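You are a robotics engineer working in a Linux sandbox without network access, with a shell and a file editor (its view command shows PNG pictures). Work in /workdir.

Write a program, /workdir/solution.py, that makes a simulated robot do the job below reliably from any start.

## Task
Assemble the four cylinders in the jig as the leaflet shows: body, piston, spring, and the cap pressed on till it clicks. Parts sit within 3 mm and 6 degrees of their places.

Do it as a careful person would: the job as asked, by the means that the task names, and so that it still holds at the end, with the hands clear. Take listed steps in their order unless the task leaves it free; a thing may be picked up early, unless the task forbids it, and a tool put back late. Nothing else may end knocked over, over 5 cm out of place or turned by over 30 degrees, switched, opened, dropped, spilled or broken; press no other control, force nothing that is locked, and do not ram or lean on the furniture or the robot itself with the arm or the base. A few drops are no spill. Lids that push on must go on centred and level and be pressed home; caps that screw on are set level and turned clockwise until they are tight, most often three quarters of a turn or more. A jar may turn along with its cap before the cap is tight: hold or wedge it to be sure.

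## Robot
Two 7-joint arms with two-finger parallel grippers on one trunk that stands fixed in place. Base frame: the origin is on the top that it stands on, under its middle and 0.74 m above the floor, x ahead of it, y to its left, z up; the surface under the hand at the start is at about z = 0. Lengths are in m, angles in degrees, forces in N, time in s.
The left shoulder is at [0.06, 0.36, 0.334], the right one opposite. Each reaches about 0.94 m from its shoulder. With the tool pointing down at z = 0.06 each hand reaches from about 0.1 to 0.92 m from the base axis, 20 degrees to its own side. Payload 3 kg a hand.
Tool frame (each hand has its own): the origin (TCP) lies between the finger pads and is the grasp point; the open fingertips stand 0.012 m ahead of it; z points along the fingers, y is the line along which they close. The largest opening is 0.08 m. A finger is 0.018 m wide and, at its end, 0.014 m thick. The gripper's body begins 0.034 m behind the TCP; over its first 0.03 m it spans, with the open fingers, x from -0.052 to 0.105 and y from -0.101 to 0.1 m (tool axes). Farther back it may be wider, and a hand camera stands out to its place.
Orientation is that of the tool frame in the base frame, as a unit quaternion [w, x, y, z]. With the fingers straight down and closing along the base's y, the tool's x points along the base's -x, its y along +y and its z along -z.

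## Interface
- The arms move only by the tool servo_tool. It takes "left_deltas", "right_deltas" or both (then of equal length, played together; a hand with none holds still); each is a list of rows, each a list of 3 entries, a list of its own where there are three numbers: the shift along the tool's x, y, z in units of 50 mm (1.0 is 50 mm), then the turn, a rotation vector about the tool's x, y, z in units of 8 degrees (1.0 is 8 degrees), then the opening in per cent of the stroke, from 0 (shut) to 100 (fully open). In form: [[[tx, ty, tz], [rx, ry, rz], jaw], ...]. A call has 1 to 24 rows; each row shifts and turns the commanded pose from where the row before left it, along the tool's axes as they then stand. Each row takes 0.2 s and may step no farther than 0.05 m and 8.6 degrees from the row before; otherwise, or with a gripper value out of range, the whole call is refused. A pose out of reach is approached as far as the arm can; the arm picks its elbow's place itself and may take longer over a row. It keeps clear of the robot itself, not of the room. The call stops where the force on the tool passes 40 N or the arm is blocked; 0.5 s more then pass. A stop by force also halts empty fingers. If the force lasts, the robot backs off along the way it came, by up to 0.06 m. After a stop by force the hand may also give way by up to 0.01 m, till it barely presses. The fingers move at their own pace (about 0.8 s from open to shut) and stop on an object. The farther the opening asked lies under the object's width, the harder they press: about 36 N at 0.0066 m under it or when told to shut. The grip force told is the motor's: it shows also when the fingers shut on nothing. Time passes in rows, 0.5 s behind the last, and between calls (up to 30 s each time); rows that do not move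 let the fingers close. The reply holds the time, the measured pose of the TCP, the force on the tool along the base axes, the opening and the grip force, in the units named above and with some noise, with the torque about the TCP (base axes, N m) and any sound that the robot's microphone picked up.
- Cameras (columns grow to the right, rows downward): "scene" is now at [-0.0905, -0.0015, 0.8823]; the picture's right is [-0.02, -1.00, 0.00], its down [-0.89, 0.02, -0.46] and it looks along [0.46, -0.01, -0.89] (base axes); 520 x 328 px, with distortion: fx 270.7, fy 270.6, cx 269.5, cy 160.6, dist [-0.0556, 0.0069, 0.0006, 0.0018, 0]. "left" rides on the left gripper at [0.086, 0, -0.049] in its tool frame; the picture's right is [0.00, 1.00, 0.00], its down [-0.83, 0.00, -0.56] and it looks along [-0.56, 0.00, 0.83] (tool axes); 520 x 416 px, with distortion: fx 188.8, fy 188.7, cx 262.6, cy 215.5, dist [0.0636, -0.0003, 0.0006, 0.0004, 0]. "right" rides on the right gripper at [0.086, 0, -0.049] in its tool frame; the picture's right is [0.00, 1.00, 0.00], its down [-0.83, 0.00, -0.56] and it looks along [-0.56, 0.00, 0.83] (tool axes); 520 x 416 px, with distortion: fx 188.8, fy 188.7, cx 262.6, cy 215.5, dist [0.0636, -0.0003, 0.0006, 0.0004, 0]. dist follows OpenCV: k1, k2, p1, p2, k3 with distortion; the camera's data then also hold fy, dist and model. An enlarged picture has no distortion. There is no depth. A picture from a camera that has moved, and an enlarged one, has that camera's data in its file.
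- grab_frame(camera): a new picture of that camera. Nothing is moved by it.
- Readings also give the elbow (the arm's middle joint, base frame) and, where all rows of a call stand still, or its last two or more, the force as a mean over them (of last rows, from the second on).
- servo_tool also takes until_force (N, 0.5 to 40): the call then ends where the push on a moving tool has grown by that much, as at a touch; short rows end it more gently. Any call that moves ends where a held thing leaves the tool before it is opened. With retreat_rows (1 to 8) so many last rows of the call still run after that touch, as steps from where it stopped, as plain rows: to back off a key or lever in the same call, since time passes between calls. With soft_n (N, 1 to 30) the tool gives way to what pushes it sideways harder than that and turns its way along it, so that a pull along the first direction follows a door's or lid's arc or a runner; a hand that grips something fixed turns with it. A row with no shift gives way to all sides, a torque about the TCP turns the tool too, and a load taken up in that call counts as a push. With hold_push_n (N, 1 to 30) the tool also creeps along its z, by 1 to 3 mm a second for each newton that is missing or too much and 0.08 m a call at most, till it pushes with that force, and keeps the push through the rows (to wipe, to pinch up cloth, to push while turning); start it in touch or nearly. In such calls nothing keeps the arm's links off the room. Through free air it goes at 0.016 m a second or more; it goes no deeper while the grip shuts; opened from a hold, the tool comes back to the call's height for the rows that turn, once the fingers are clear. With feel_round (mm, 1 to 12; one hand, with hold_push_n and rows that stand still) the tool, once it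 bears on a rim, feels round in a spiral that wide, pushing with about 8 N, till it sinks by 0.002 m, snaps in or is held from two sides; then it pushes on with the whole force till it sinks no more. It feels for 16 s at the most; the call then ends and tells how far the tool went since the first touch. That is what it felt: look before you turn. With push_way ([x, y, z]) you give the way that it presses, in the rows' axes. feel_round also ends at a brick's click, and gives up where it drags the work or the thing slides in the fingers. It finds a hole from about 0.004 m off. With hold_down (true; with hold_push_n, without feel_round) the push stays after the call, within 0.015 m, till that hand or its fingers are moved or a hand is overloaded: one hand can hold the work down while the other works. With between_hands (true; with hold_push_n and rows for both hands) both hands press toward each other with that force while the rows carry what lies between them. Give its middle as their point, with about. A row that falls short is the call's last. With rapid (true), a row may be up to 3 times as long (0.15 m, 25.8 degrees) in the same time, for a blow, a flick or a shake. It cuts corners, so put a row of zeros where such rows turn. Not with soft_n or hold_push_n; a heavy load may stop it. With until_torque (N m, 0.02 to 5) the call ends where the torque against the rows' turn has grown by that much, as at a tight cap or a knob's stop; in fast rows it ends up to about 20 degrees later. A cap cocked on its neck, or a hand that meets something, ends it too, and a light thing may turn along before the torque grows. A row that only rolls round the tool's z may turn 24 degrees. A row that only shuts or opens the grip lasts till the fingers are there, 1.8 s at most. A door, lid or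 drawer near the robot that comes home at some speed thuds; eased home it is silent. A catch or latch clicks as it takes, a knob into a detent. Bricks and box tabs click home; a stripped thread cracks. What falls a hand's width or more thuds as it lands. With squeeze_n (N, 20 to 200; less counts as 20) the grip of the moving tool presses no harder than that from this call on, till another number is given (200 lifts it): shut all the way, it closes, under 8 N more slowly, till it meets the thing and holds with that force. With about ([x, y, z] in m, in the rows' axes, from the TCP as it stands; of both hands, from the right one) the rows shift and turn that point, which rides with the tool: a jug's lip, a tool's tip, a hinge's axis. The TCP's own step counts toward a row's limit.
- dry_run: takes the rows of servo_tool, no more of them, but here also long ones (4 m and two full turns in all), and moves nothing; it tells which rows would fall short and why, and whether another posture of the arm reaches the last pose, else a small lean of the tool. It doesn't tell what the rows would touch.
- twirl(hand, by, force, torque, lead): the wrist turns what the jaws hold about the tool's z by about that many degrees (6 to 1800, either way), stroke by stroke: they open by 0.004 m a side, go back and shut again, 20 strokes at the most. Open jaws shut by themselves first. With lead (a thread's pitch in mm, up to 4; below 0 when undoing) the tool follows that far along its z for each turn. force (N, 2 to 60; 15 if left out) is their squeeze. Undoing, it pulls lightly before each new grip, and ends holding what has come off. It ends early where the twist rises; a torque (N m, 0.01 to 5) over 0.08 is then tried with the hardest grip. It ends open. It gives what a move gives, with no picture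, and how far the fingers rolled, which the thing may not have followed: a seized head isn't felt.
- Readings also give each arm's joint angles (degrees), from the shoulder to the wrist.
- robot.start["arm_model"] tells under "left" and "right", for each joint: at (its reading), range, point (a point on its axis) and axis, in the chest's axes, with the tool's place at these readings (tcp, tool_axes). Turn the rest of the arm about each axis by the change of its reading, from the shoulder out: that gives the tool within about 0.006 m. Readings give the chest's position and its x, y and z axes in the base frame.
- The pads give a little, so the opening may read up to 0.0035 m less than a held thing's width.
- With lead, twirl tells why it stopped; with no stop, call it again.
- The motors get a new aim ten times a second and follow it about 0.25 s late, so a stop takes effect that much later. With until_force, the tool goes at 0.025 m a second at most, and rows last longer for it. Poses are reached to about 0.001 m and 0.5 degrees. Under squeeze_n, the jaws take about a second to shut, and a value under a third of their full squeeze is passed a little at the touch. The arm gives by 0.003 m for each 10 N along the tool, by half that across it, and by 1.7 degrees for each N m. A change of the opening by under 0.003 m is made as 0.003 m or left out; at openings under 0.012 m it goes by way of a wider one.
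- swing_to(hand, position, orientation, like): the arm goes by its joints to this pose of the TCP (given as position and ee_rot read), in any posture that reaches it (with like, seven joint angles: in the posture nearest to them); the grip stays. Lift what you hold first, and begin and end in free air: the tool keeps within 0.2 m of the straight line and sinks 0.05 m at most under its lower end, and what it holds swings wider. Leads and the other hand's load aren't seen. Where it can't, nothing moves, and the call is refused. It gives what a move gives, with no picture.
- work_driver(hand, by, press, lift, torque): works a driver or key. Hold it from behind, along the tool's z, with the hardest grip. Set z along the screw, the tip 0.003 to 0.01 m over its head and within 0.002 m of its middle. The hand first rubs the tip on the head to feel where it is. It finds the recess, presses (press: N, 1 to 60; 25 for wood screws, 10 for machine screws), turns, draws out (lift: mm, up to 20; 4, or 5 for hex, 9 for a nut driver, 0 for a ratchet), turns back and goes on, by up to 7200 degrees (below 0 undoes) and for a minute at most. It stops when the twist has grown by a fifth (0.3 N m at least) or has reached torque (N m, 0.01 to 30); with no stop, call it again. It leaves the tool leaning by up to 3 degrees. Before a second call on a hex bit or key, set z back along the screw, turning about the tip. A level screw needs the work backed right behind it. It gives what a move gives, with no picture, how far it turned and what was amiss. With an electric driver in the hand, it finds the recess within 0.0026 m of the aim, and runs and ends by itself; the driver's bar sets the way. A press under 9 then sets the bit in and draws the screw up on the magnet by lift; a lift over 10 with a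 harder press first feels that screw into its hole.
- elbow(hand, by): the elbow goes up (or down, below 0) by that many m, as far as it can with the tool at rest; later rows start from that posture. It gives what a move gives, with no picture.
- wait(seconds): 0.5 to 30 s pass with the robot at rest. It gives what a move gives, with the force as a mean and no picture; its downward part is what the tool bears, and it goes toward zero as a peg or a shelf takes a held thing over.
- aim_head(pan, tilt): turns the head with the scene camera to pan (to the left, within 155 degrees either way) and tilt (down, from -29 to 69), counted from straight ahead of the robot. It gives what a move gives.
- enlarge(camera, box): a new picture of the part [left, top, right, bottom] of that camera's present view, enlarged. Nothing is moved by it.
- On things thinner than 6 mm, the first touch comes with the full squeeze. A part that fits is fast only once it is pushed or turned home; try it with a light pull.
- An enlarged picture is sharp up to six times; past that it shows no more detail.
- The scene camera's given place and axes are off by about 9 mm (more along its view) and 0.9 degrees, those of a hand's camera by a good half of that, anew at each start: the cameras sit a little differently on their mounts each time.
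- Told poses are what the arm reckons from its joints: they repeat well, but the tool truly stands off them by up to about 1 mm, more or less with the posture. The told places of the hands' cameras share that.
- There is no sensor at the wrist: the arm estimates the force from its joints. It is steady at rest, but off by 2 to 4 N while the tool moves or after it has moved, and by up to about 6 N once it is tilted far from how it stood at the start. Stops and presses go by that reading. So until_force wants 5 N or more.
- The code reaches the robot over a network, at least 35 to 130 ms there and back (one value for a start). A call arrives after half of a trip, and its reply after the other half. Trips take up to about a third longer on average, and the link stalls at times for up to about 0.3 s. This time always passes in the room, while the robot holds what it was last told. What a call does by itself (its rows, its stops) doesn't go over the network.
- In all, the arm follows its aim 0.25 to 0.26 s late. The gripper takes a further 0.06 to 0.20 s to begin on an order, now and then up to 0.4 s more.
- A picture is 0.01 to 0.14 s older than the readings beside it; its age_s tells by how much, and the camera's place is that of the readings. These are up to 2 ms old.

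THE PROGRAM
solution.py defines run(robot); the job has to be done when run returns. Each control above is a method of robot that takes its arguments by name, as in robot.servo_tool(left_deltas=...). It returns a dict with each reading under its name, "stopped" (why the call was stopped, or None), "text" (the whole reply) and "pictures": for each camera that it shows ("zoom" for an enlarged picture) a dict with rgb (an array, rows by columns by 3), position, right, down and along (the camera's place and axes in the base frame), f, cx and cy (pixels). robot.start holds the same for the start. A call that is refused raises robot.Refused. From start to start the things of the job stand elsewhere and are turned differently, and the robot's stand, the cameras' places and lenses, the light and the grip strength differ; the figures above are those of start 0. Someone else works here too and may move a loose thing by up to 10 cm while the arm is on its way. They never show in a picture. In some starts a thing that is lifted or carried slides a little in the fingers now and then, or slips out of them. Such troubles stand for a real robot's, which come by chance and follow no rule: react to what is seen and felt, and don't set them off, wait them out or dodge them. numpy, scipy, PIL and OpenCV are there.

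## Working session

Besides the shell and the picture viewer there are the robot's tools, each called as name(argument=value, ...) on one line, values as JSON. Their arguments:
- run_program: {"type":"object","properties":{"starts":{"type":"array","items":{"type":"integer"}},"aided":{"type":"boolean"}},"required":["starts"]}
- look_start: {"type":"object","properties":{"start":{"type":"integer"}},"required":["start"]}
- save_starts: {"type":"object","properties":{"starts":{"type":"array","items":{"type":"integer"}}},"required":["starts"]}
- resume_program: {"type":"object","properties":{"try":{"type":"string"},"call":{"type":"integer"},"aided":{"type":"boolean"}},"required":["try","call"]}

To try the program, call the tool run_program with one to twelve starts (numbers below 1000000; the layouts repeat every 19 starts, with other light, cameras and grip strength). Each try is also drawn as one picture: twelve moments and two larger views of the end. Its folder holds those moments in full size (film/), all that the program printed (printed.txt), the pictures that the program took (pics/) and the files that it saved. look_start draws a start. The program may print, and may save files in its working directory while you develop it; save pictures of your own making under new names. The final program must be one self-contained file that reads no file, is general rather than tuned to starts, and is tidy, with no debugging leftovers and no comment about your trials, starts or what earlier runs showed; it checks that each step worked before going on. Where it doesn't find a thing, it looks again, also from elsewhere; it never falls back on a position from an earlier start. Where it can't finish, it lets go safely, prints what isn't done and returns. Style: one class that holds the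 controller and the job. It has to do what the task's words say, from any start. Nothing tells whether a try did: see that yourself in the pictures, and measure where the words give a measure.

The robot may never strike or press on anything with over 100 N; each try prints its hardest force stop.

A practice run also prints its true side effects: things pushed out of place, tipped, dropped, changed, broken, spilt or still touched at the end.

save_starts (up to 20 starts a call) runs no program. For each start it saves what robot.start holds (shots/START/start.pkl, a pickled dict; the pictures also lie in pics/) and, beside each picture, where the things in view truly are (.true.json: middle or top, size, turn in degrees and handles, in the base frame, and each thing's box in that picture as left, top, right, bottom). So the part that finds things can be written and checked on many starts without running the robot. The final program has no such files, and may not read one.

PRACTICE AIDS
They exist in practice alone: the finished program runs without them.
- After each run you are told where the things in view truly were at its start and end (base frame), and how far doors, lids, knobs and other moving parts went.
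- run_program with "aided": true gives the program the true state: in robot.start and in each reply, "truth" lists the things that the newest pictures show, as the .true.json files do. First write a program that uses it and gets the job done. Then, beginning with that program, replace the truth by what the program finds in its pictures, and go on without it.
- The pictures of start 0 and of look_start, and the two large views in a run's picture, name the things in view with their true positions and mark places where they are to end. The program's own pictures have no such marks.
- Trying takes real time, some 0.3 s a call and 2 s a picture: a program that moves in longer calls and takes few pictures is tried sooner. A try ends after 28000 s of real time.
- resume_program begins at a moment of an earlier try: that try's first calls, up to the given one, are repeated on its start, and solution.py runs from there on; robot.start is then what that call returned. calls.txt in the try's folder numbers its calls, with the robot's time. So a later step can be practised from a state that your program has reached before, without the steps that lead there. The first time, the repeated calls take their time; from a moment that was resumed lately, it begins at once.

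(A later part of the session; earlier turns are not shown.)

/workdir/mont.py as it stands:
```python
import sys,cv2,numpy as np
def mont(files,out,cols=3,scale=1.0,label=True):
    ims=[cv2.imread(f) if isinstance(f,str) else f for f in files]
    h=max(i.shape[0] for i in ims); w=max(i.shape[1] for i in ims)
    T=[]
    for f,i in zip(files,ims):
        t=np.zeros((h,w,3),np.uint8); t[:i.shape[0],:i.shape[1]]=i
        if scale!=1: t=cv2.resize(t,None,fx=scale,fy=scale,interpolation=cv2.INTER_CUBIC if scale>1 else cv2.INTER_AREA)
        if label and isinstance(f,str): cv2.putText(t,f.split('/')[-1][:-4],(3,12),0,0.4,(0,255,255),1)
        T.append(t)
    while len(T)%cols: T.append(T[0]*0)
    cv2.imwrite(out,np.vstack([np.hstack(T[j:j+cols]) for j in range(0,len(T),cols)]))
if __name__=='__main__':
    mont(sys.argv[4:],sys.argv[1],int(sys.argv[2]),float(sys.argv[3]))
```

```bash
cd /workdir && cat src/16_find.py src/15_fit.py | cut -c1-220 && cat dev/trace.py && cat tr.sh
```

```text
def colour_at(views, points, things=()):
    """The name of the colour that the views show at these points."""
    colours = [np.zeros((1, 3))]
    for view in views:
        pixels = project(view, points)
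        shown = in_picture(view, pixels) & ~is_hidden(things, points, view.place)
        colours.append(sample(smoothed(view), pixels[None])[0][shown] / np.median(view.rgb @ GREY))
    red, green, blue = colour = np.median(np.vstack(colours), 0)
    if red > 1.5 * max(green, blue):
        return "red"
    if blue > 1.45 * red:
        return "blue"
    return "black" if colour @ GREY < 0.78 else "silver"


def colour_of(views, thing):
    """The colour of a part's face, or of all of it if it is toppled."""
    face = thing.place + thing.face[1] * thing.axis + thing.face[0] * spokes(thing.axis, UP, 48)
    return colour_at(views, face if stands(thing) else skin_of(thing)[::3], [thing])


def ring_map(grey, step):
    """How much each cell is the middle of a bright, glittering ring of wire: a standing spring from above."""
    def blurred(image, by):
        return cv2.GaussianBlur(image, (0, 0), by / step)

    glitter = np.log(blurred(abs(blurred(grey, 0.00025) - blurred(grey, 0.0007)), 0.0004) + 0.01) / 2
    cues, scores = blurred(np.dstack([grey, glitter]), 0.0005), 0
    for way in spokes(UP, heading(0), 16)[:, :2]:
        inside, wire, outside = (np.roll(cues, np.rint(way * radius / step).astype(int), (0, 1))
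                                 for radius in (0.0032, 0.0062, 0.0092))
        scores = scores + np.tanh(np.maximum(np.minimum(wire - inside, 2 * (wire - outside)) / 0.3, -0.3))
    return scores.mean(2) / 16


def coil_map(grey, step, axis):
    """How much each cell is the middle of a short run of coils: a spring that lies along this axis."""
    grey = grey - cv2.GaussianBlur(grey, (0, 0), 0.00125 / step)
    phase = np.tensordot(axis[:2], np.indices(grey.shape), 1) * step * 2 * np.pi / COIL_PITCH
    wave = np.hypot(*(cv2.GaussianBlur(np.float32(grey * part(phase)), (0, 0), 0.0015 / step) for part in (np.cos, np.sin)))
    wave /= wave + 0.02
    around = level_grid((-0.016, -0.016), (0.016 + step / 2,) * 2, 0, step)
    along, across = abs(around @ axis), abs(around @ np.cross(UP, axis))
    inside, beside = np.uint8((along < 0.0045) & (across < 0.003)), np.float32((along < 0.005) & (abs(across - 0.013) < 0.002))
    return cv2.erode(wave, inside) - cv2.filter2D(wave, -1, beside / beside.sum())


def fit_coils(view, spring):
    """How evenly a lying spring is striped, and the spring turned square to its stripes."""
    around = level_grid((-0.007,) * 2, (0.0071,) * 2, 0, 0.00025)
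    grey = np.log(sample(view.rgb, project(view, middle_of(spring) + UP * 0.005 + around)).min(2) + 15)
    ripple, weights = grey - ndimage.gaussian_filter(grey, 5), np.maximum(1 - np.sum((around / 0.007) ** 2, 2) ** 2, 0)
    ways = spokes(UP, heading(0), 180)[:90]
    waves = abs(np.tensordot(weights * ripple, np.exp(2j * np.pi * around @ ways.T / COIL_PITCH), 2))
    evenness = waves.max() / np.sqrt(weights.sum() * np.sum(weights * ripple ** 2) / 2 + 1e-9)
    return float(evenness), moved([spring], 0, UP * np.radians(azimuth(ways[np.argmax(waves)]) - COIL_SLANT - azimuth(spring.axis)))[0]


def spring_maps(view, springs, reach, step):
    """Like match_map, for springs, whose wire shows no clean outline."""
    shifts = level_grid((-reach - 0.016,) * 2, (reach + 0.016,) * 2, 0, step)
    pixels = project(view, middle_of(springs[0]) + UP * 0.0035 + shifts)
    grey = np.log(sample(view.rgb, pixels).min(2) + 15)
    maps = np.array([ring_map(grey, step) if stands(spring) else coil_map(grey, step, spring.axis) for spring in springs])
    inner = slice(int(0.016 / step), -int(0.016 / step))
    return shifts[inner, inner], (maps * in_picture(view, pixels, 16))[:, inner, inner]


def sightings(view, things, reach, step):
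    """Where a view seems to show a part in one of these poses, shifted by up to reach: (score, part), best first."""
    is_spring = things[0].name == "spring"
    shifts, maps = spring_maps(view, things, reach, step / 2) if is_spring else match_map(view, things, reach, step)
    best, seen = maps.max(0), []
    for row, column in np.argwhere((best == ndimage.maximum_filter(best, 25 if is_spring else 15)) & (best > 0.3)):
        near = np.s_[max(row - 8, 0):row + 9, max(column - 8, 0):column + 9]
        weights = np.maximum(best[near] - 0.8 * best[row, column], 0)
        shift = np.tensordot(weights, shifts[near], 2) / weights.sum()
        score, thing = float(best[row, column]), moved([things[np.argmax(maps[:, row, column])]], shift)[0]
        if is_spring and not stands(thing):
            evenness, thing = fit_coils(view, thing)
            score = np.sqrt(score * evenness)
        seen.append((score, thing))
    return sorted(seen, key=lambda sighting: -sighting[0])


def poses_of(name, spot, tilt):
    """A part over a spot at one tilt, turned every way that looks different."""
    yaws = range(0, 180 if name == "spring" else 360, 15) if tilt % 180 else [0]
    return [resting(name, spot, tilt, yaw) for yaw in yaws]


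def free_ways(thing):
    """The shifts, and for a part that lies the turn, that are open to it."""
    return np.vstack([np.eye(6)[:3]] + [np.r_[0, 0, 0, UP / 0.02]] * int(abs(thing.axis[2]) < 0.7))


def gap(first, second):
    return np.linalg.norm((middle_of(first) - middle_of(second))[:2])


def with_things(heights, things):
    heights = heights.copy()
    for points in map(skin_of, things):
        np.maximum.at(heights, map_cells(points), points[:, 2])
    return with_slopes(heights)


def find_parts(tiles, name, tilt, is_open):
    """The parts of one kind, at one tilt, that overlapping views from above show: (score, part), best first."""
    floors = (0.003, CHUTE_FLOOR) if "body" in name else (0.003,)
    seen = [(score, thing, tile) for tile in tiles for floor in floors
            for score, thing in sightings(tile, poses_of(name, tile.spot + UP * floor, tilt), tile.reach, 0.001) if is_open(thing)]
    seen.sort(key=lambda sighting: -sighting[0])
    found = []
    for _ in range(25):
        if not seen:
            break
        score, thing, first = seen[0]
        seen = [other for other in seen if gap(other[1], thing) > 0.012]
        if name != "spring":
            views = [tile for tile in tiles if in_picture(tile, project(tile, thing.place), 20)]
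            views = sorted(views, key=lambda tile: np.linalg.norm(tile.place - thing.place))[:4] or [first]
            thing, = refine(views, [thing], free_ways(thing), (0.001, 0.0005))
            scores = np.sort(scorer(views, [thing], 0.0005)())[int(len(views) > 2):]
            score = scores.mean() * (colour_of(views, thing) == thing.colour)
        if score > SEARCH_SCORE and lowest(thing) > -0.004 and all(gap(thing, other) > 0.012 for _, other in found):
            found.append((score, thing))
    return sorted(found, key=lambda sighting: -sighting[0])


def cover(view, things):
    """The pixels of a view that things take up, with a margin."""
    covered = np.zeros(view.rgb.shape[:2], np.uint8)
    for thing in things:
        cv2.fillConvexPoly(covered, cv2.convexHull(np.int32(project(view, skin_of(thing)))), 1)
    return cv2.dilate(covered, np.ones((11, 11)))


def fresh_spots(tile, earlier, name, known, stock):
    """Where a tile shows edges that an earlier one from its stand did not, the likeliest place for a part first.

    Known things don't count; where the stock stood then, all edges do.
    """
    pixels = np.moveaxis(np.indices(tile.rgb.shape[:2])[::-1], 0, -1)
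    rays = np.dstack([(pixels - tile.centre) / tile.focal, np.ones(pixels.shape[:2])]) @ tile.axes.T
    before = project(earlier, tile.place + rays * (0.015 - tile.place[2]) / rays[..., 2:])
    now, then = (np.linalg.norm(edge_field(np.float32(rgb), 1.0), axis=2) for rgb in (tile.rgb, sample(earlier.rgb, before)))
    then = np.maximum(1.2 * cv2.dilate(then, np.ones((5, 5))) * (1 - cover(tile, stock)), cover(tile, known))
    fresh = cv2.blur(np.float32((now > then + 0.2) & in_picture(earlier, before)), (3, 3))
    spots = level_grid(tile.spot - tile.reach - 0.03, tile.spot + tile.reach + 0.03, 0.015, 0.002)
    fresh = sample(fresh, project(tile, spots)) * in_picture(tile, project(tile, spots))
    disc = cv2.getStructuringElement(cv2.MORPH_ELLIPSE, (13, 13) if name == "spring" else (29, 29))
    area = cv2.GaussianBlur(cv2.filter2D(fresh, -1, 4.0 * disc, borderType=cv2.BORDER_CONSTANT), (0, 0), 2)
    peaks = (area == ndimage.maximum_filter(area, disc.shape)) & (area > FRESH_AREA)
    return spots[peaks][np.argsort(-area[peaks])]


def fit_fallen(views, name, point, floors):
    """A part near a point, upright, cocked, on its side or upside down, as views from several sides show it; or None."""
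    def evidence(thing):
        return (scorer(views, [thing], 0.0004)() - 0.35) @ [len(pattern_of(view, [thing])[0]) for view in views]

    slants = [(0, 0), (180, 0), *itertools.product((22, 158), range(0, 360, 45))]
    slants += itertools.product([100 if "piston" in name else 90], range(0, 360, 15))
    guesses, chosen = [], []
    for floor in floors:
        things = [resting(name, np.append(point[:2], floor), *slant) for slant in slants]
        shifts, maps = zip(*(match_map(view, things, 0.022, 0.0015) for view in views))
        guesses += [(scores.max(), *moved([thing], shifts[0].reshape(-1, 3)[scores.argmax()])) for thing, scores in zip(things, sum(maps))]
    for _, thing in sorted(guesses, key=lambda guess: -guess[0]):
        if len(chosen) < 7 and all(thing.axis @ other.axis < 0.85 or gap(thing, other) > 0.008 for other in chosen):
            chosen.append(thing)
    ways = [np.vstack([np.eye(6)[:3], spokes(thing.axis, UP, 4)[:2] @ np.eye(6)[3:] / 0.02]) for thing in chosen]
    best = max((refine(views, [thing], free, (0.001, 0.0004))[0] for thing, free in zip(chosen, ways)), key=evidence)
    plain = np.sort(scorer(views, [best], 0.0004)())[int(len(views) > 2):].mean() > SEARCH_SCORE
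    return best if plain and colour_of(views, best) == best.colour else None


def fit_spring(view, spring, reach):
    """A spring where a close view shows it, standing or lying, or None."""
    floor = np.append(middle_of(spring)[:2], lowest(spring))
    seen = [sighting for tilt in (0, 90) for sighting in sightings(view, poses_of("spring", floor, tilt), reach, 0.0005)]
    score, spring = max(seen, key=lambda sighting: sighting[0], default=(0, None))
    return [spring] if score > CLOSE_SCORE else None


def fit_rigid(view, things, reach):
    """Things that stand on each other where a close view shows them, or None."""
    first = things[0]
    guesses = [first] if stands(first) else [moved([first], 0, UP * turn)[0] for turn in np.radians(np.arange(-30, 31, 6))]
    for _, seen in sightings(view, guesses, reach, 0.0005)[:1]:
        things = refine([view], [seen] + moved(things, seen.place - first.place)[1:], np.delete(free_ways(first), 2, 0))
        if scorer([view], things, 0.0004)()[0] > 0.4:
            return things
    return None


def fit_held(view, thing, tcp, across):
    """A held part where a view shows it, or None. It slides down easily; any other shift has to show plainly."""
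    def score(things):
        return scorer([view], things, 0.0004)()[0]

    ahead, pitch = np.cross(across, UP), across / 0.02
    ways = np.array([[*across, 0, 0, 0], [*UP, 0, 0, 0], [*ahead, 0, 0, 0], [*np.cross(pitch, middle_of(thing) - tcp), *pitch]])
    if thing.name == "spring":
        best = refine([view], [thing], ways[:1])
    else:
        best = max((refine([view], moved([thing], -UP * slide), ways[:2]) for slide in (0, 0.003, 0.006)), key=score)
        free = max((refine([view], moved([thing], shift), ways) for shift in 0.004 * np.array([0 * UP, -UP, ahead, -ahead])), key=score)
        best = free if score(free) > score(best) + 0.08 else best
    return best[0] if score(best) > 0.35 else None


def presence(view, thing, below):
    """How well a view shows a part where it belongs, in or on those below it; of a spring the top coil counts."""
    view.screens = below
    shown = make_thing("coil", thing.place + UP * 0.0133) if thing.name == "spring" else thing
    shown, = refine([view], [shown], np.eye(6)[:2], (0.001, 0.0004))
    return scorer([view], [shown], 0.0004)()[0] * (thing.name != "cap" or colour_of([view], shown) == thing.colour)


def strip_seen(views, rough):
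    """The views that show the label strip, each with the edges of the labels found in it.

    A strip that is partly out of a picture can be taken for one a seat farther on, so the views vote first.
    """
    points, tangents = strip_edges()
    on_label = (abs(points[:, 0]) < 0.007) & (abs(points[:, 1]) < 0.12)

    def match(view, around, reach):
        return match_strip(view, around[:2] - reach, around[:2] + reach, around[3] + np.radians(np.arange(-6, 7, 2)), 0.0015)

    def seek(view, jig, reach, colour, used):
        pixels, normals, strength = seek_edges(view, on_jig(jig, points), tangents @ turned(UP * jig[3]).T, reach, colour)
        return pixels, normals, strength * used * (strength > 0.25 * np.percentile(strength, 80))

    usual, seen = np.median([match(remount(view, np.zeros(6)), rough, 0.05)[1] for view in views] + [rough], 0), []
    for view in views:
        score, jig = match(view, usual, 0.025)
        if score > 0.1:
            for reach in (10, 5, 2):
                found = seek(view, jig, reach, YELLOW, True)
                jig = least_squares(lambda pose: edge_misses(view, on_jig(pose, points), found), jig, loss="soft_l1", x_scale=0.001).x
            seen.append((view, seek(view, jig, 1.5, None, on_label)))
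    return [(view, found) for view, found in seen if np.count_nonzero(found[2]) > 30]


def fit_mount(views, rough):
    """A camera's true mount and the jig's pose on which at least four views of the label strip agree, or None."""
    points, seen = strip_edges()[0], strip_seen(views, rough)

    def misses(values):
        edges = on_jig(np.insert(values[6:], 2, STRIP_HEIGHT), points)
        return [edge_misses(remount(view, values[:6]), edges, found) for view, found in seen]

    while len(seen) >= 4:
        values = least_squares(lambda values: np.concatenate(misses(values)), np.r_[np.zeros(6), rough[[0, 1, 3]]],
                               loss="soft_l1", f_scale=0.5, x_scale=0.001).x
        spreads = [np.percentile(abs(miss), 80) for miss in misses(values)]
        if max(spreads) < 2:
            return values[:6], np.insert(values[6:], 2, STRIP_HEIGHT)
        del seen[np.argmax(spreads)]
    return None
SLIP = 0


NAMES={'black cylinder body':'black body','red cylinder body':'red body','silver cylinder body':'silver body','small silver piston':'silver piston','large black piston':'black piston','return spring':'spring','blue end cap':'cap'}
def short(x):
    if isinstance(x, SimpleNamespace) and hasattr(x, 'section'):
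        return f"<{x.name} {np.round(x.place*1e3,1).tolist()} ax{np.round(x.axis,2).tolist()}>"
    if isinstance(x, np.ndarray) and x.shape == (3, 3):
        return f"R(yaw {azimuth(np.cross(x[:,1],UP)):.0f} tilt {np.degrees(np.arcsin(x[2,0])):.0f})"
    if isinstance(x, np.ndarray) and x.shape == (7,): return 'q' + str(np.round(np.degrees(x)).astype(int).tolist())
    if isinstance(x, np.ndarray) and x.shape == (3,): return str(np.round(x * 1e3, 1).tolist())
    if isinstance(x, (list, tuple)): return '[' + (', '.join(map(short, x)) if len(x) < 6 else f'{len(x)} items') + ']'
    if isinstance(x, float): return f'{x:.4f}'
    return str(x)[:30]


def run(robot):
    R = (Slipping if SLIP else Logged)(robot); a = Assembler(R); R.a = a; depth = [0]
    def plain(x):
        if isinstance(x, SimpleNamespace): return x if hasattr(x, 'section') else None
        if isinstance(x, (list, tuple)): return [plain(y) for y in x] if len(x) < 20 else None
        return x if isinstance(x, (str, float, int, bool, np.ndarray, np.bool_)) else None
    def vs_truth(th):
        c = [t for t in R.truth if NAMES.get(t['name']) == th.name]
        if not c: return ''
        t = min(c, key=lambda t: np.linalg.norm(t['centre'] - middle_of(th)))
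        return f" | off truth {np.round((middle_of(th) - t['centre']) * 1e3, 1).tolist()} tilt {t['tilt']}"
    def wrap(name, quiet=False):
        f = getattr(a, name)
        def g(*args, **kw):
            tag, n0 = R.tag, R.n; R.tag = name; depth[0] += 1; t0 = time.process_time()
            given = copy.deepcopy(plain(list(args))); text = short(list(args)) if name not in ('plan_grasp', 'calibrate') else ''
            before = copy.deepcopy(a.held); count = len(a.parts)
            try: out = f(*args, **kw)
            finally: depth[0] -= 1; R.tag = tag
            more = ''
            if name == 'measure' and out: more = vs_truth(out[0])
            if name in ('line_up', 'grip', 'pick'):
                h = out if name == 'pick' else args[0] if name == 'line_up' else args[1]
                more = f" held {short(a.held[h])} holds {a.holds(h)}" + (vs_truth(carried(a.held[h], *a.pose(h))) if a.held[h] and name == 'line_up' else '')
                if name == 'line_up': text = ''; more += f" was {short(before[h])} shift {short(out - a.seats[args[1]].place)}"
            if name == 'lower': text = ''; more = f" F={a.state[args[0] + '_ft_force']}"
            if name in ('add_part', 'press', 'search_seats'): more = f" stacks {[len(s) for s in a.stacks]} clicked {sorted(a.clicked)}"
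            if name == 'search_all': more = f' missing {[n for n in PARTS if a.missing(n)]}'
            if name == 'examine': more = ' ' + short(a.parts[-1]) + vs_truth(a.parts[-1]) if len(a.parts) > count else ' nothing'
            if name == 'search_lost': more = ' found' if len(a.parts) > count else ' NOT FOUND' if a.missing(args[0]) else ''
            if name == 'put_down': more = f' held {short(before[args[0]])} tilt {righting_tilt(before[args[0]]):.0f} lean {lean_left(before[args[0]]):.0f} at {short(a.last_seen)}'
            if name == 'calibrate': R.note(hand=args[0], mount=a.mount[args[0]], jig=a.jig[args[0]])
            if name == 'survey':
                R.note(bench=a.bench.astype(np.float16), parts=a.parts); print('wanted', [w[0] for w in a.wanted], 'missing', {n: a.missing(n) for n in PARTS if a.missing(n)})
            R.note(call=name, n0=n0, args=given, out=plain(out), held=before, stacks=copy.deepcopy(a.stacks), seats=copy.deepcopy(a.seats), parts=copy.deepcopy(a.parts))
            if not quiet or not out:
                print('  ' * depth[0] + f"#{n0}-{R.n} t={R.last['time']:.0f} cpu{time.process_time() - t0:.1f} {name}{text} -> {short(out) if name != 'calibrate' else len(out)}{more}", flush=True)
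            if name in EVENTS and (name != 'measure' or not out) or 'NOT F' in more or 'nothing' in more or name == 'grip' and not a.holds(args[1]):
                events.append(f"{name[:8]}@{n0}")
            return out
        setattr(a, name, g)
    events = []; EVENTS = 'search_all measure put_down ease_off'.split()
    for name in 'survey calibrate search_lost examine search_all measure plan_grasp lower pick grip line_up put_down insert leave_on search_seats press add_part ease_off'.split(): wrap(name)
    for name in 'travel look_down come_over scan'.split(): wrap(name, True)
    out = open('trace.txt', 'w'); real = sys.stdout; sys.stdout = out
    try:
        a.work()
    except Exception:
        traceback.print_exc(file=out); traceback.print_exc(file=real)
    finally:
        sys.stdout = real; out.close()
    print(*[l for l in open('trace.txt') if l.startswith(('Not done', 'Stopped', 'While'))], end='')
    for e in getattr(R, 'slips', []): print('  slip', *e)
    print('stacks', [len(s) for s in a.stacks], 'pressed', sorted(a.pressed), 'calls', R.n, 'pics', R.pics, 'time', R.last['time'], 'bumps', sum(map(len, a.bumps.values())), *events)
#!/bin/bash
# tr.sh run start from to
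grep -v " plan\| lower\|leave_on\|servo_tool.*changed by\|search_seats\|add_part\|REFUSED\|measure.*<seat\|line_up" /workdir/runs/$(printf %03d $1)_start$2/trace.txt | awk -v a=$3 -v b=$4 '{match($0,/#[0-9]+/); n=substr($0,RSTART+1,RLENGTH-1)+0; if(n>=a&&n<=b)print}' | grep -v " pick" | sed 's/cpu[0-9.]* //; s/ t=[0-9]*//; s/ax\[0.0, 0.0, 1.0\]/UP/g; s/, q\[[^]]*\]//; s/^ *//; s/measure\[\(left\|right\), \[<[^>]*>\], [^]]*\]/measure \1/; s/grip\[<[^>]*>,/grip[/; s/search_near\[[^]]*\]\]/search_near/; s/-> None //; s/\([0-9]\{2,\}\)\.[0-9]/\1/g' | cut -c1-${5:-200}
```

```bash
cd /workdir && cat src/14_shapes.py src/12_map.py | cut -c1-220 | head -290
```

```text
@functools.cache
def shape_of(section):
    """A round thing's corners in m, and a raster (0.1 mm) of its inside by radius and height."""
    corners = np.array(SECTIONS[section], float)
    inside = cv2.fillPoly(np.zeros((600, 300), np.uint8), [np.int32(np.rint(corners * 10) + [0, 10])], 1)
    return corners / 1000, cv2.erode(inside, np.ones((5, 5))) > 0


def is_inside(thing, points):
    height = (points - thing.place) @ thing.axis
    radius = np.linalg.norm(points - thing.place - height[..., None] * thing.axis, axis=-1)
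    return shape_of(thing.section)[1][np.clip(height * 1e4 + 10, 0, 599).astype(int), np.clip(radius * 1e4, 0, 299).astype(int)]


def is_hidden(things, points, eye):
    rays = points[:, None] + unit(eye - points)[:, None] * np.geomspace(0.0005, 0.06, 48)[:, None]
    return np.any([np.zeros(len(points), bool)] + [is_inside(thing, rays).any(1) for thing in things], 0)


def make_thing(name, place, axis=UP):
    """A part, or a seat, by the middle of its foot and its axis."""
    section, colour, face, grip, width = PARTS.get(name, (name,) + (None,) * 4)
    return SimpleNamespace(name=name, section=section, colour=colour, face=face, grip=grip, width=width,
                           height=round(shape_of(section)[0][:, 1].max(), 3), place=np.array(place, float), axis=unit(axis))


def middle_of(thing):
    return thing.place + thing.axis * thing.height / 2


def stands(thing):
    return thing.axis[2] > 0.7


def lowest(thing):
    radius, height = shape_of(thing.section)[0].T
    return thing.place[2] + np.min(height * thing.axis[2] - radius * np.hypot(*thing.axis[:2]))


def resting(name, spot, tilt=0, yaw=0):
    """A part that stands or lies with its middle over a spot."""
    thing = make_thing(name, np.zeros(3), UP * np.cos(np.radians(tilt)) + heading(yaw) * np.sin(np.radians(tilt)))
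    thing.place = spot - middle_of(thing) * [1, 1, 0] - UP * lowest(thing)
    return thing


def spokes(axis, toward, count):
    """Evenly spread directions across an axis, the first as near to the given one as can be."""
    first = unit(np.cross(np.cross(axis, toward + [1e-5, 2e-5, 0]), axis))
    angles = np.arange(count)[:, None] * 2 * np.pi / count
    return np.cos(angles) * first + np.sin(angles) * np.cross(axis, first)


def skin_of(thing):
    """Points all over a thing."""
    corners, around = shape_of(thing.section)[0], spokes(thing.axis, UP, 72)
    section = np.vstack([np.linspace(a, b, 2 + int(np.linalg.norm(b - a) / 0.002)) for a, b in zip(corners, np.roll(corners, -1, 0))])
    return np.vstack([thing.place + height * thing.axis + radius * around for radius, height in section])


def outline(things, eye, step=0.002):
    """Points and tangents on the edges and sides of things, as far as they can be seen from the eye."""
    points, tangents = [], []
    for thing in things:
        corners, toward = shape_of(thing.section)[0], eye - middle_of(thing)
        for (radius, height), (next_radius, next_height) in zip(corners, np.roll(corners, -1, 0)):
            ring = spokes(thing.axis, toward, 4 * int(np.ceil(1.5 * radius / step)))
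            points.append(thing.place + height * thing.axis + radius * ring)
            tangents.append(np.cross(thing.axis, ring))
            front, side = spokes(thing.axis, toward, 4)[:2]
            if radius == next_radius and next_height > height + 0.003 and toward @ front > radius:
                heights = np.arange(height + step / 2, next_height, step / 2)[:, None]
                cosine = radius / (toward @ front)
                for sine in np.sqrt(1 - cosine ** 2) * np.array([-1, 1]):
                    points.append(thing.place + heights * thing.axis + radius * (cosine * front + sine * side))
                    tangents.append(np.tile(thing.axis, (len(heights), 1)))
    points, tangents = np.vstack(points), np.vstack(tangents)
    seen = ~is_hidden(things, points, eye)
    return points[seen], tangents[seen]


def slopes(image, blur):
    down, right = np.gradient(cv2.GaussianBlur(image, (0, 0), blur), axis=(0, 1))
    return down, right


def edge_field(rgb, blur):
    """A picture's sharp steps: the doubled angle of their normal, as a vector that nears length 1 with contrast."""
    levels = np.log(rgb + 15) @ EDGE_COLOURS.astype(np.float32)
    down, right = slopes(levels, blur)
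    steep, broad = (np.sqrt(np.sum(np.square(pair), (0, 3))) for pair in ((down, right), slopes(levels, 3 * blur + 1)))
    contrast = np.maximum(steep - broad, 0)[..., None] * (3.5 * blur + 1)
    return unit(np.stack([np.sum(right ** 2 - down ** 2, 2), np.sum(2 * right * down, 2)], -1)) * contrast / (contrast + 0.08)


def field_of(view, thing, spread):
    """A view's edges, widened by so many m at a thing's distance."""
    scale = view.focal[0] / max((middle_of(thing) - view.place) @ view.axes[:, 2], 0.03)
    blur, spread = round(max(0.0001 * scale, 0.6), 1), round(max(spread * scale, 0.3), 1)
    if blur not in view.fields:
        view.fields[blur] = np.float16(edge_field(np.float32(view.rgb), blur))
    field = cv2.GaussianBlur(np.float32(view.fields[blur]), (0, 0), spread) * float(np.hypot(1, spread / np.hypot(blur, 0.5)))
    return field / np.maximum(np.sqrt(field[..., :1] ** 2 + field[..., 1:] ** 2), 1)


def pattern_of(view, things):
    """The points of things' outline that a view shows, and weights that rate a field there from 0 to 1."""
    points, tangents = outline(things, view.place)
    pixels = project(view, points)
    used = in_picture(view, pixels) & ~is_hidden(view.screens, points, view.place)
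    along, across = unit(project(view, points + 1e-4 * tangents) - pixels)[used].T
    return points[used], np.stack([across ** 2 - along ** 2, -2 * along * across], -1) / max(used.sum(), len(used) / 2, 1)


def match_map(view, things, reach, step):
    """How well each thing fits a view when shifted over a level square: the shifts, and a map of scores for each."""
    first = things[0]
    middle = first.place + first.axis * first.face[1] if first.face and stands(first) else middle_of(first)
    half, count = int(0.045 / step), int(reach / step)
    offsets = np.arange(-count - half, count + half + 1) * step
    shifts = np.stack(np.broadcast_arrays(offsets[None, :], offsets[:, None], 0), -1)
    pixels = project(view, middle + shifts)
    field = sample(field_of(view, first, 0.6 * step), pixels) * in_picture(view, pixels)[..., None]
    maps = []
    for thing in things:
        points, weights = pattern_of(view, [thing])
        rays = points - view.place
        on_level = view.place + rays * (middle[2] - view.place[2]) / np.minimum(rays[:, 2:], -1e-3)
        cells = np.clip(np.rint((on_level - middle)[:, :2] / step).astype(int) + half, 0, 2 * half)
        pattern = np.zeros((2 * half + 1, 2 * half + 1, 2), np.float32)
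        np.add.at(pattern, (cells[:, 1], cells[:, 0]), weights)
        maps.append(cv2.matchTemplate(field, pattern, cv2.TM_CCORR))
    return shifts[half:-half, half:-half], np.array(maps)


def scorer(views, things, spread):
    """A function of a shift and a turn of things that tells how well their outline then fits each view."""
    pivot = middle_of(things[0])
    patterns = [(view, field_of(view, things[0], spread), *pattern_of(view, things)) for view in views]

    def scores(shift=np.zeros(3), turn=np.zeros(3)):
        rotation = turned(turn).T
        return np.array([np.sum(sample(field, project(view, (points - pivot) @ rotation + pivot + shift)[None]) * weights)
                         if len(points) else 0.0 for view, field, points, weights in patterns])
    return scores


def carried(thing, place, axes):
    """A thing known in the tool's frame, with the tool at this pose."""
    return make_thing(thing.name, place + axes @ thing.place, axes @ thing.axis)


def in_tool(thing, place, axes):
    return make_thing(thing.name, (thing.place - place) @ axes, thing.axis @ axes)


def moved(things, shift, turn=np.zeros(3)):
    pivot, rotation = middle_of(things[0]), turned(turn)
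    return [make_thing(thing.name, pivot + shift + rotation @ (thing.place - pivot), rotation @ thing.axis) for thing in things]


def refine(views, things, ways, blurs=(0.001, 0.0004, 0.00015)):
    """Things moved as one to where they fit the views best; ways are the shifts and turns (six numbers) open to them."""
    for blur in blurs:
        scores = scorer(views, things, blur)
        start = np.vstack([np.zeros(len(ways)), np.eye(len(ways))]) * blur
        best = minimize(lambda x: -scores(*np.split(x @ ways, 2)).sum(), start[0], method="Nelder-Mead",
                        options=dict(initial_simplex=start, xatol=blur / 10, fatol=1.0, maxfev=60 * len(ways))).x
        things = moved(things, *np.split(best @ ways, 2))
    return things


def hue(rgb):
    red, green, blue = np.moveaxis(np.log(rgb + 6), -1, 0)
    return np.stack([blue - red, green - (red + blue) / 2], -1)


def beside_hand(view, pixels):
    """Which pixels of a hand camera's whole picture the open hand leaves free."""
    column, row = np.moveaxis((pixels - view.centre) / view.focal, -1, 0)
    return in_picture(view, pixels) & ((row < 0.25) | ((abs(column) < 0.33) & (row < 0.84)))


def bench_hue(views, jig):
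    """The hue of the bare bench, taken in front of the jig."""
    grid = on_jig(jig, level_grid((-0.1, -0.12), (-0.03, 0.12), -jig[2], 0.01))
    hues = [sample(hue(smoothed(view)), project(view, grid))[beside_hand(view, project(view, grid))] for view in views]
    return np.median(np.vstack(hues), 0)


def bare_cells(view, usual):
    """The map's cells that a view shows as bare bench, and those that it covers at all."""
    rgb, hues = smoothed(view), hue(smoothed(view, 1.0))
    for _ in range(3):
        alike = hues[np.linalg.norm(hues - usual, axis=2) < 0.07]
        usual = alike.mean(0) if len(alike) else usual
    bare = np.linalg.norm((hues - usual) / [0.1, 0.06], axis=2) < 1
    bare &= (rgb.max(2) < 250) & (rgb.min(2) > 25)
    bare = cv2.morphologyEx(np.float32(bare), cv2.MORPH_OPEN, np.ones((3, 3)))
    pixels = np.vstack([project(view, band) for band in np.array_split(map_places(), 12)])
    return (sample(bare, pixels) > 0.5) & in_picture(view, pixels), beside_hand(view, pixels)


def edge_heights(views, cells, covered, edge, outward):
    """How high things stand along their outlines, by how much of the bench they hide from each view."""
    steps = np.arange(1, 80) * MAP_CELL
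    heights = np.zeros((len(views), len(edge)))
    for height, view, (bare, shown) in zip(heights, views, cells):
        away = (edge - view.place) * [1, 1, 0]
        distance = np.linalg.norm(away, axis=1)
        line = map_cells(edge[:, None] + unit(away)[:, None] * steps[:, None])
        first = np.argmax(bare[line], 1)
        hidden = np.arange(len(steps)) <= first[:, None]
        telling = (abs(distance / view.place[2] - 1) < 0.6) & (np.sum(unit(away)[:, :2] * outward, 1) > 0.5)
        telling &= (shown[line] | ~hidden).all(1) & ((covered[line] & hidden).sum(1) < 3)
        height[:] = telling * view.place[2] * first * MAP_CELL / (distance + steps[first])
    return np.sort(heights, 0)[-2]


def survey_heights(views, hues):
    """The heights of what stands on the bench: flat things as trays, tall ones roofed by a plane, wide ones as boards."""
    cells = [bare_cells(view, usual) for view, usual in zip(views, hues)]
    patches = ndimage.label(np.sum([bare for bare, _ in cells], 0) >= 3)[0]
    covered = (patches == 0) | (np.bincount(patches.ravel())[patches] < 400)
    covered = cv2.morphologyEx(np.uint8(covered), cv2.MORPH_OPEN, cv2.getStructuringElement(cv2.MORPH_ELLIPSE, (11, 11))) > 0
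    depth = ndimage.distance_transform_edt(covered) * MAP_CELL
    heights = np.where(depth > 0.0075, TRAY_FLOOR, TRAY_RIM) * covered
    outline = covered & (depth < 1.5 * MAP_CELL)
    outward = -unit(np.stack(np.gradient(ndimage.gaussian_filter(covered * 1.0, 3)), -1)[outline])
    places, rims = map_places() + UP, np.zeros(MAP_SHAPE)
    rims[outline] = edge_heights(views, cells, covered, map_places()[outline], outward)
    cores, count = ndimage.label(depth > 0.027)
    distance, nearest = ndimage.distance_transform_edt(cores == 0, return_indices=True)
    things = cores[tuple(nearest)] * (covered & (distance * MAP_CELL < 0.04))
    ahead = places[..., 0] - np.maximum.accumulate(np.where(covered, -1, places[..., 0]))
    for thing in (things == k for k in range(1, count + 1)):
        tall = thing & (rims > 0.045)
        if depth[thing].max() > 0.11:
            heights[thing] = np.minimum(0.01 + 2.7 * ahead[thing], TALLEST)
        elif tall.sum() >= 20:
            roof = least_squares(lambda plane: places[tall] @ plane - rims[tall], np.zeros(3), loss="cauchy", f_scale=0.005).x
            heights[thing] = np.clip(1.12 * places[thing] @ roof, 0.04, TALLEST)
    return heights


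def with_stock(heights, things):
    """Heights in which a tray that holds none of these things counts as a holder, and a wide one as full of other stock."""
    patches = ndimage.label(heights > 0)[0]
    used = patches[map_cells(np.array([middle_of(thing) for thing in things]))]
    others = np.float32(~np.isin(patches, [0, *used]))
    wide = cv2.dilate(cv2.erode(others, np.ones((25, 25))), np.ones((15, 15)))
    return np.max([heights, others * HOLDER_HEIGHT, wide * STOCK_HEIGHT], 0)


def guessed_heights(jig):
    """Heights to keep over before the bench has been surveyed: low things, and taller ones toward the back."""
    behind = map_places()[..., 0] - jig[0] - 0.14
    return np.clip(0.065 + 0.55 * behind, 0.065, TALLEST - 0.01)


def over_plate(jig, points, margin=0.0):
    local = (points - jig[:3]) @ turned(UP * jig[3]) - PLATE_MIDDLE
    return np.all(abs(local[..., :2]) < np.array(PLATE_SIZE) / 2 + margin, -1)


def fenced(heights, jig):
    """Heights with the jig in them and with the station's sides, its back and the head's post as walls."""
    x, y, _ = np.moveaxis(map_places(), -1, 0)
    heights = np.where((x < 0.05) | (np.hypot(x - 0.06, abs(y) - 0.36) < FOOT_RADIUS + 0.01), 0, heights)
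    heights = np.maximum(heights, over_plate(jig, map_places()) * PLATE_HEIGHT)
    sides = (abs(y - jig[1]) > STATION_HALF_WIDTH) & (abs(y) > NEAREST_WALL)
    walls = sides | (x > jig[0] + WALL_BEHIND_STRIP) | (np.hypot(x + 0.04, y) < 0.07)
    return np.float32(np.where(walls, 2.0, heights))
```

```bash
cd /workdir && ./tr.sh 31 34 330 560 230 | head -50
```

```text
#330-336 grip[ right, [271, -139, 44], R(yaw 48 tilt 30)] held <black piston [-21, 0.1, 34] ax[0.51, -0.0, -0.86]> holds True
#336-338 measure right -> [<red body [299, 113, 14] UP>] | off truth [1.0, -0.7, -0.5] tilt 0
#336-343 insert[right, 1] -> True
#346-348 measure right -> [<black piston [446, -151, 3.0] UP>] | off truth [1.4, -0.3, -1.5] tilt 0
#348-354 grip[ right, [446, -151, 41], R(yaw 30 tilt 0)] held <black piston [0.3, 0.2, 37] ax[0.0, -0.01, -1.0]> holds True
SLIP #356 black piston travel [319, 121, 124]
#354-357 measure right -> [<silver body [299, 45, 14] UP>] | off truth [1.3, -0.3, -0.5] tilt 0
#354-357 insert[right, 2] -> False
#369-377 examine[right, black piston, [377, 32, 15]] <black piston [368, 17, 15] ax[0.65, 0.68, -0.32]> | off truth [1.1, -0.0, -0.2] tilt 108
#366-377 search_lost[black piston, [318, 121, 124]] found
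#377-381 measure right -> [<black piston [368, 17, 15] ax[0.66, 0.67, -0.32]>] | off truth [0.9, -0.4, -0.2] tilt 108
#381-387 grip[ right, [386, 37, 15], R(yaw -150 tilt -20)] held None holds False
#402-410 examine[right, black piston, [379, 30, 15]] <black piston [368, 17, 14] ax[0.66, 0.68, -0.32]> | off truth [1.2, -0.1, -0.5] tilt 108
#397-410 search_lost[black piston, [368, 17, 15]] found
#413-416 measure left -> [<black piston [367, 17, 14] ax[0.66, 0.68, -0.32]>] | off truth [0.0, 0.1, -0.5] tilt 108
#416-423 grip[ left, [385, 38, 15], R(yaw 31 tilt 30)] held None holds False
#438-446 examine[right, black piston, [377, 30, 15]] <black piston [368, 17, 15] ax[0.66, 0.68, -0.32]> | off truth [1.2, -0.1, -0.3] tilt 108
#432-446 search_lost[black piston, [368, 17, 14]] found
#446-450 measure right -> [<black piston [368, 17, 15] ax[0.66, 0.68, -0.32]>] | off truth [1.0, -0.3, -0.3] tilt 108
#450-458 grip[ right, [389, 39, 19], R(yaw -134 tilt -20)] held None holds False
#474-482 examine[right, black piston, [379, 30, 15]] <black piston [368, 17, 14] ax[0.66, 0.68, -0.32]> | off truth [1.1, -0.0, -0.5] tilt 108
#469-482 search_lost[black piston, [368, 17, 15]] found
#485-488 measure left -> [<black piston [368, 18, 14] ax[0.66, 0.68, -0.32]>] | off truth [0.9, 0.3, -0.5] tilt 108
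#488-494 grip[ left, [383, 36, 12], R(yaw 31 tilt 0)] held None holds False
#497-497 travel[left, [299, 46, 99], R(yaw 90 tilt 0)] -> False
#514-522 examine[right, black piston, [379, 30, 15]] <black piston [368, 17, 14] ax[0.65, 0.68, -0.32]> | off truth [1.2, -0.0, -0.6] tilt 108
#508-522 search_lost[black piston, [368, 17, 14]] found
#522-526 measure right -> [<black piston [368, 17, 14] ax[0.66, 0.68, -0.32]>] | off truth [1.0, -0.4, -0.6] tilt 108
#526-532 grip[ right, [386, 37, 15], R(yaw -149 tilt -20)] held None holds False
#548-556 examine[right, black piston, [377, 32, 15]] <black piston [368, 17, 14] ax[0.66, 0.68, -0.32]> | off truth [1.4, 0.0, -0.5] tilt 108
#543-556 search_lost[black piston, [368, 17, 14]] found
#556-558 measure right -> [<black piston [368, 17, 14] ax[0.66, 0.68, -0.32]>] | off truth [1.5, -0.3, -0.5] tilt 108
#558-566 grip[ right, [389, 39, 19], R(yaw 46 tilt 30)] held None holds False
```

```bash
cd /workdir && cat dev/log.py | head -120; cat seg.py; cat t81.py; cat rl.py
```

```text
import copy, pickle, sys, time, traceback
np.set_printoptions(precision=4, suppress=True, linewidth=200)


class Logged:
    def __init__(self, robot):
        self._r = robot; self.start = robot.start; self.Refused = robot.Refused
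        self.tag = ''; self.last = robot.start; self.n = 0; self.truth = []; self.out = open('log.pkl', 'wb'); self.verbose = False
        self.t0 = time.time(); self.pics = 0

    def note(self, **kw):
        pickle.dump(dict(note=True, n=self.n, **kw), self.out); self.out.flush()

    def __getattr__(self, name):
        def call(**kw):
            self.n += 1
            try:
                r = getattr(self._r, name)(**kw)
            except self.Refused as e:
                print(f'  #{self.n} {name} REFUSED {e}'); raise
            if name == 'dry_run':
                return r
            if r.get('truth') is not None and r.get('pictures'):
                self.truth = r['truth']
            if 'left_position' in r:
                self.last = r
                pickle.dump(dict(reply=True, n=self.n, what=name, state={a: b for a, b in r.items() if a not in ('pictures', 'arm_model', 'truth')}), self.out)
                extra = [l for l in r['text'].split('\n') if not l.startswith(('left', 'right', 'chest', 'head', 'time', 'truth', 'stops so far', 'hardest press'))]
                h = kw.get('hand') or ('left' if 'left_deltas' in kw else 'right')
                if r['stopped'] or extra or self.verbose:
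                    print(f'  #{self.n} {name} t={r["time"]} {h} p={r[h+"_position"]} F={r[h+"_ft_force"]} op={r[h+"_opening"]}/{r[h+"_grip_force"]} q={np.round(r[h+"_joint angles"])} stop={str(r["stopped"])[:70]} {[e[:200] for e in extra if not e.startswith("stopped in row")]}')
            for k, p in (r.get('pictures') or {}).items():
                self.pics += 1
                p = dict(p); p['rgb'] = cv2.imencode('.png', np.asarray(p['rgb']))[1]
                pickle.dump(dict(n=self.n, tag=self.tag, cam=kw.get('camera'), box=kw.get('box'), pic=p, truth=r.get('truth'),
                                 state={a: b for a, b in self.last.items() if a not in ('pictures', 'text', 'arm_model', 'truth')}), self.out)
                self.out.flush()
            return r
        return call


class Slipping(Logged):
    """Fault injection: opens the fingers at a random moment of some carries."""
    def __init__(self, robot):
        super().__init__(robot); self.slips = []; self.due = None; self.was = False; self.watch = None; self.count = {}
        self.rng = np.random.default_rng(int(abs(robot.start['left_position'][0]) * 1e4) + SLIP)

    def look(self, name, kw):
        r = Logged.__getattr__(self, name)(**kw)
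        if self.watch and r.get('truth'):
            name, p, before, e = self.watch
            c = [t for t in r['truth'] if NAMES.get(t['name']) == name and np.linalg.norm(np.array(t['centre'])[:2] - p[:2]) < 0.25
                 and all(np.linalg.norm(np.array(t['centre']) - b) > 0.008 for b in before)]
            if c:
                t = min(c, key=lambda t: np.linalg.norm(np.array(t['centre'])[:2] - p[:2]))
                e += ['->', np.round(np.array(t['centre']) * 1e3).astype(int).tolist(), 'tilt', t['tilt']]; self.watch = None
        return r

    def enlarge(self, **kw): return self.look('enlarge', kw)

    def servo_tool(self, **kw):
        real = Logged.__getattr__(self, 'servo_tool'); a = self.a
        h = 'left' if 'left_deltas' in kw else 'right'; rows = kw[h + '_deltas']
        holding = a.holds(h) and a.jaw[h] == 0 and 'squeeze_n' not in kw
        if holding and not self.was:
            name = a.held[h].name; key = (name, sum(map(len, a.stacks)))
            self.due = self.last['time'] + self.rng.uniform(1.0, 5.5) if self.rng.random() < 0.5 and key not in self.count and self.tag == 'grip' else None
            self.count[key] = 1
        self.was = holding
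        ends = self.last['time'] + np.cumsum([max(0.2, np.linalg.norm(r[0]) * 2 * ('until_force' in kw)) for r in rows])
        if not holding or self.due is None or ends[-1] + 0.9 < self.due or 'hold_push_n' in kw:
            return real(**kw)
        k = min(int(np.searchsorted(ends, self.due)), len(rows) - 1); k = k if ends[k] > self.due else int(self.rng.integers(len(rows)))
        self.due = None; held = a.held[h]; wide = (held.width + 0.006) / 0.0008
        new = rows[:k] + [[r[0], r[1], wide] for r in rows[k:k + 3]]
        real(**dict(kw, **{h + '_deltas': new}))
        r = dict(real(**{h + '_deltas': [[[0, 0, 0], [0, 0, 0], 0]] * 2}))
        r['stopped'] = 'the held thing left the tool'; p = np.array(r[h + '_position'])
        e = [f'#{self.n}', held.name, self.tag, np.round(p * 1e3).astype(int).tolist()]; self.slips.append(e)
        self.watch = (held.name, p, [middle_of(t) for t in a.parts + sum(a.stacks, [])], e); print('SLIP', *e)
        return r
import sys
from rl import *
r,s,a,b=map(int,sys.argv[1:5]); L=load(run_dir(r,s))
for l in L:
    if l.get('reply') and a<=l['n']<=b:
        st=l['state']; hs=[h for h in HANDS if not abs(np.radians(st[h+"_joint angles"])-PARKED).max()<0.5] or ['left']
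        extra=[x[:150] for x in st['text'].split('\n') if not x.startswith(('left','right','chest','head','time','truth','stops so far','hardest press'))]
        for h in hs: print(l['n'],l['what'][:5],st['time'],h[0],np.round(np.array(st[h+'_position'])*1e3,1),short(tool(l,h)[1]),'F',st[h+'_ft_force'],'op',st[h+'_opening'],st[h+'_grip_force'],'q',np.round(st[h+'_joint angles']).astype(int),*extra)
# pictures between calls: RUN START FROM TO [cols scale]
from rl import *
from mont import mont
r,s,a,b=map(int,sys.argv[1:5]); L=load(run_dir(r,s))
V=pics(L,dict(n0=a,n=b)); ims=[]
for v in V:
    im=bgr(v,1); cv2.putText(im,f"{v.l['n']} {v.l['tag']}",(3,14),0,0.5,(0,255,255),1); ims.append(im)
print(len(ims)); mont(ims,'o.png',int(sys.argv[5]) if len(sys.argv)>5 else 3,float(sys.argv[6]) if len(sys.argv)>6 else 1.0)
from t12 import *
import core,glob,os
exec(open('/workdir/dev/trace.py').read().split('def run')[0])
def run_dir(r,s): return f'/workdir/runs/{r:03d}_start{s}'
def calls(L,name): return [l for l in L if l.get('call')==name]
def pics(L,c,tag=None):
    M={l['hand']:l['mount'] for l in L if l.get('note') and 'mount' in l}; out=[]
    for l in L:
        if 'pic' in l and c['n0']<l['n']<=c['n'] and (tag is None or l['tag']==tag):
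            v=make_view(l['pic'],M.get(l['cam'],np.zeros(6))); v.l=l; out.append(v)
    return out
def tool(l,h):
    w,x,y,z=l['state'][h+'_ee_rot']; return np.array(l['state'][h+'_position']),Rotation.from_quat([x,y,z,w]).as_matrix()
def draw(v,things,s=1):
    im=bgr(v,s); p,_=outline(things,v.place)
    for u in project(v,p): cv2.circle(im,tuple(np.int32(np.rint(((u+0.5)*s-0.5)*16))),8,(0,0,255),-1,cv2.LINE_AA,4)
    return im
def nearest(l,th):
    c=[t for t in l['truth'] or [] if NAMES.get(t['name'])==th.name]
    return min(c,key=lambda t:np.linalg.norm(t['centre']-middle_of(th))) if c else None
class Fake:
    class Refused(Exception): pass
    def __init__(s,k): s.start=pickle.load(open(f'/workdir/shots/{k%19}/start.pkl','rb'))
def rebuild(L,n,s=0):
    "an Assembler as it was after robot call n"
    a=Assembler(Fake(s))
    for l in L:
        if l['n']>n: break
        if l.get('reply'): a.state=l['state']
        if 'mount' in l: a.mount[l['hand']]=l['mount']; a.jig[l['hand']]=l['jig']
        if 'bench' in l: a.bench=np.float32(l['bench'])
        if 'call' in l: a.parts,a.stacks,a.seats=l['parts'],l['stacks'],l['seats']
    a.update_map(); return a
```

```bash
cd /workdir && python3 seg.py 31 34 381 388 | cut -c1-220; python3 seg.py 31 34 417 423 | cut -c1-220;  python3 seg.py 31 34 490 494 | cut -c1-220; python3 t81.py 31 34 369 381 3 0.7
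```

```text
382 servo 586.3 r [314.1  -9.8 107.8] R(yaw -149 tilt 8) F [-2.7, 1.2, 1.8] op 0.0217 0.1 q [  52    6    0  154  -14   12 -146]
383 servo 587.8 r [392.9  41.   52.6] R(yaw -150 tilt -20) F [-2.9, 1.5, 0.2] op 0.0217 0.1 q [  42   32    7  117    3   51 -164]
384 servo 589.4 r [391.6  40.6  32.3] R(yaw -150 tilt -20) F [-3.2, 3.3, 1.5] op 0.0217 0.0 q [  42   34    7  117    3   48 -164]
385 servo 591.8 r [389.3  39.4  24.5] R(yaw -150 tilt -20) F [-2.8, 2.1, 1.6] op 0.0217 0.0 q [  42   35    7  118    2   47 -164] stopped in row 9 (right hand): the force on the tool changed by as much as was asked; the
386 servo 592.6 r [389.   38.1  25.6] R(yaw -150 tilt -20) F [-3.0, 2.4, 1.6] op 0.0217 0.0 q [  42   34    7  118    2   47 -164]
387 servo 594.2 r [396.2  42.8  63. ] R(yaw -149 tilt -20) F [-3.9, 1.6, 0.0] op 0.0217 0.0 q [  41   31    8  117    2   52 -164]
388 servo 596.1 r [396.3  42.8  62.9] R(yaw -149 tilt -20) F [-3.8, 1.6, 0.0] op 0.0797 0.1 q [  41   31    8  117    2   52 -164]
417 servo 643.9 l [326.8 -25.3 108. ] R(yaw -134 tilt 8) F [-0.8, 0.2, -1.4] op 0.0214 0.1 q [ 26  14  29 141 -29  32 -54]
418 servo 649.3 l [379.3  40.3 102.7] R(yaw -2 tilt 22) F [-1.3, -0.6, -0.4] op 0.0214 0.1 q [ 20  16  20 137  18  44  21]
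419 servo 651.8 l [393.6  42.9  51. ] R(yaw 31 tilt 30) F [-0.8, -0.6, 0.1] op 0.0214 0.0 q [ 18  25  18 134  32  39  38]
420 servo 653.2 l [393.1  42.3  31.1] R(yaw 31 tilt 30) F [-0.8, -0.1, 0.7] op 0.0214 0.0 q [ 19  28  18 133  33  37  37]
421 servo 655.8 l [389.8  40.3  24.9] R(yaw 30 tilt 30) F [1.2, 0.2, 0.3] op 0.0214 0.1 q [ 19  29  18 133  33  36  36] stopped in row 10 (left hand): the force on the tool changed by as much as was asked; the commanded 
422 servo 656.6 l [389.7  40.3  25.8] R(yaw 30 tilt 30) F [-0.1, -0.3, -0.8] op 0.0214 0.1 q [ 19  29  18 133  33  36  37]
423 servo 658.2 l [400.8  47.3  61.5] R(yaw 31 tilt 30) F [0.9, -0.3, 0.0] op 0.0214 0.1 q [ 18  24  17 134  32  41  38]
490 servo 775.9 l [382.4  35.6  50.7] R(yaw 31 tilt 0) F [-0.8, -0.8, 0.1] op 0.0206 0.1 q [ 33  20  10 144 -12  17  85]
491 servo 777.4 l [383.6  36.8  30.6] R(yaw 31 tilt -0) F [-2.0, -1.4, -1.4] op 0.0206 0.1 q [ 34  24   8 143 -14  14  86]
492 servo 779.8 l [383.3  35.5  22.2] R(yaw 31 tilt -0) F [0.1, -1.3, 0.8] op 0.0206 0.1 q [ 35  25   7 143 -15  13  87] stopped in row 9 (left hand): the force on the tool changed by as much as was asked; the commanded 
493 servo 780.6 l [383.2  35.5  23.1] R(yaw 31 tilt -0) F [0.1, -1.2, -0.5] op 0.0206 0.0 q [ 35  25   7 143 -15  13  87]
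494 servo 782.2 l [383.1  36.1  62.3] R(yaw 31 tilt 0) F [0.0, -1.4, -1.2] op 0.0206 0.1 q [ 32  18  11 144 -11  18  84]
5
```

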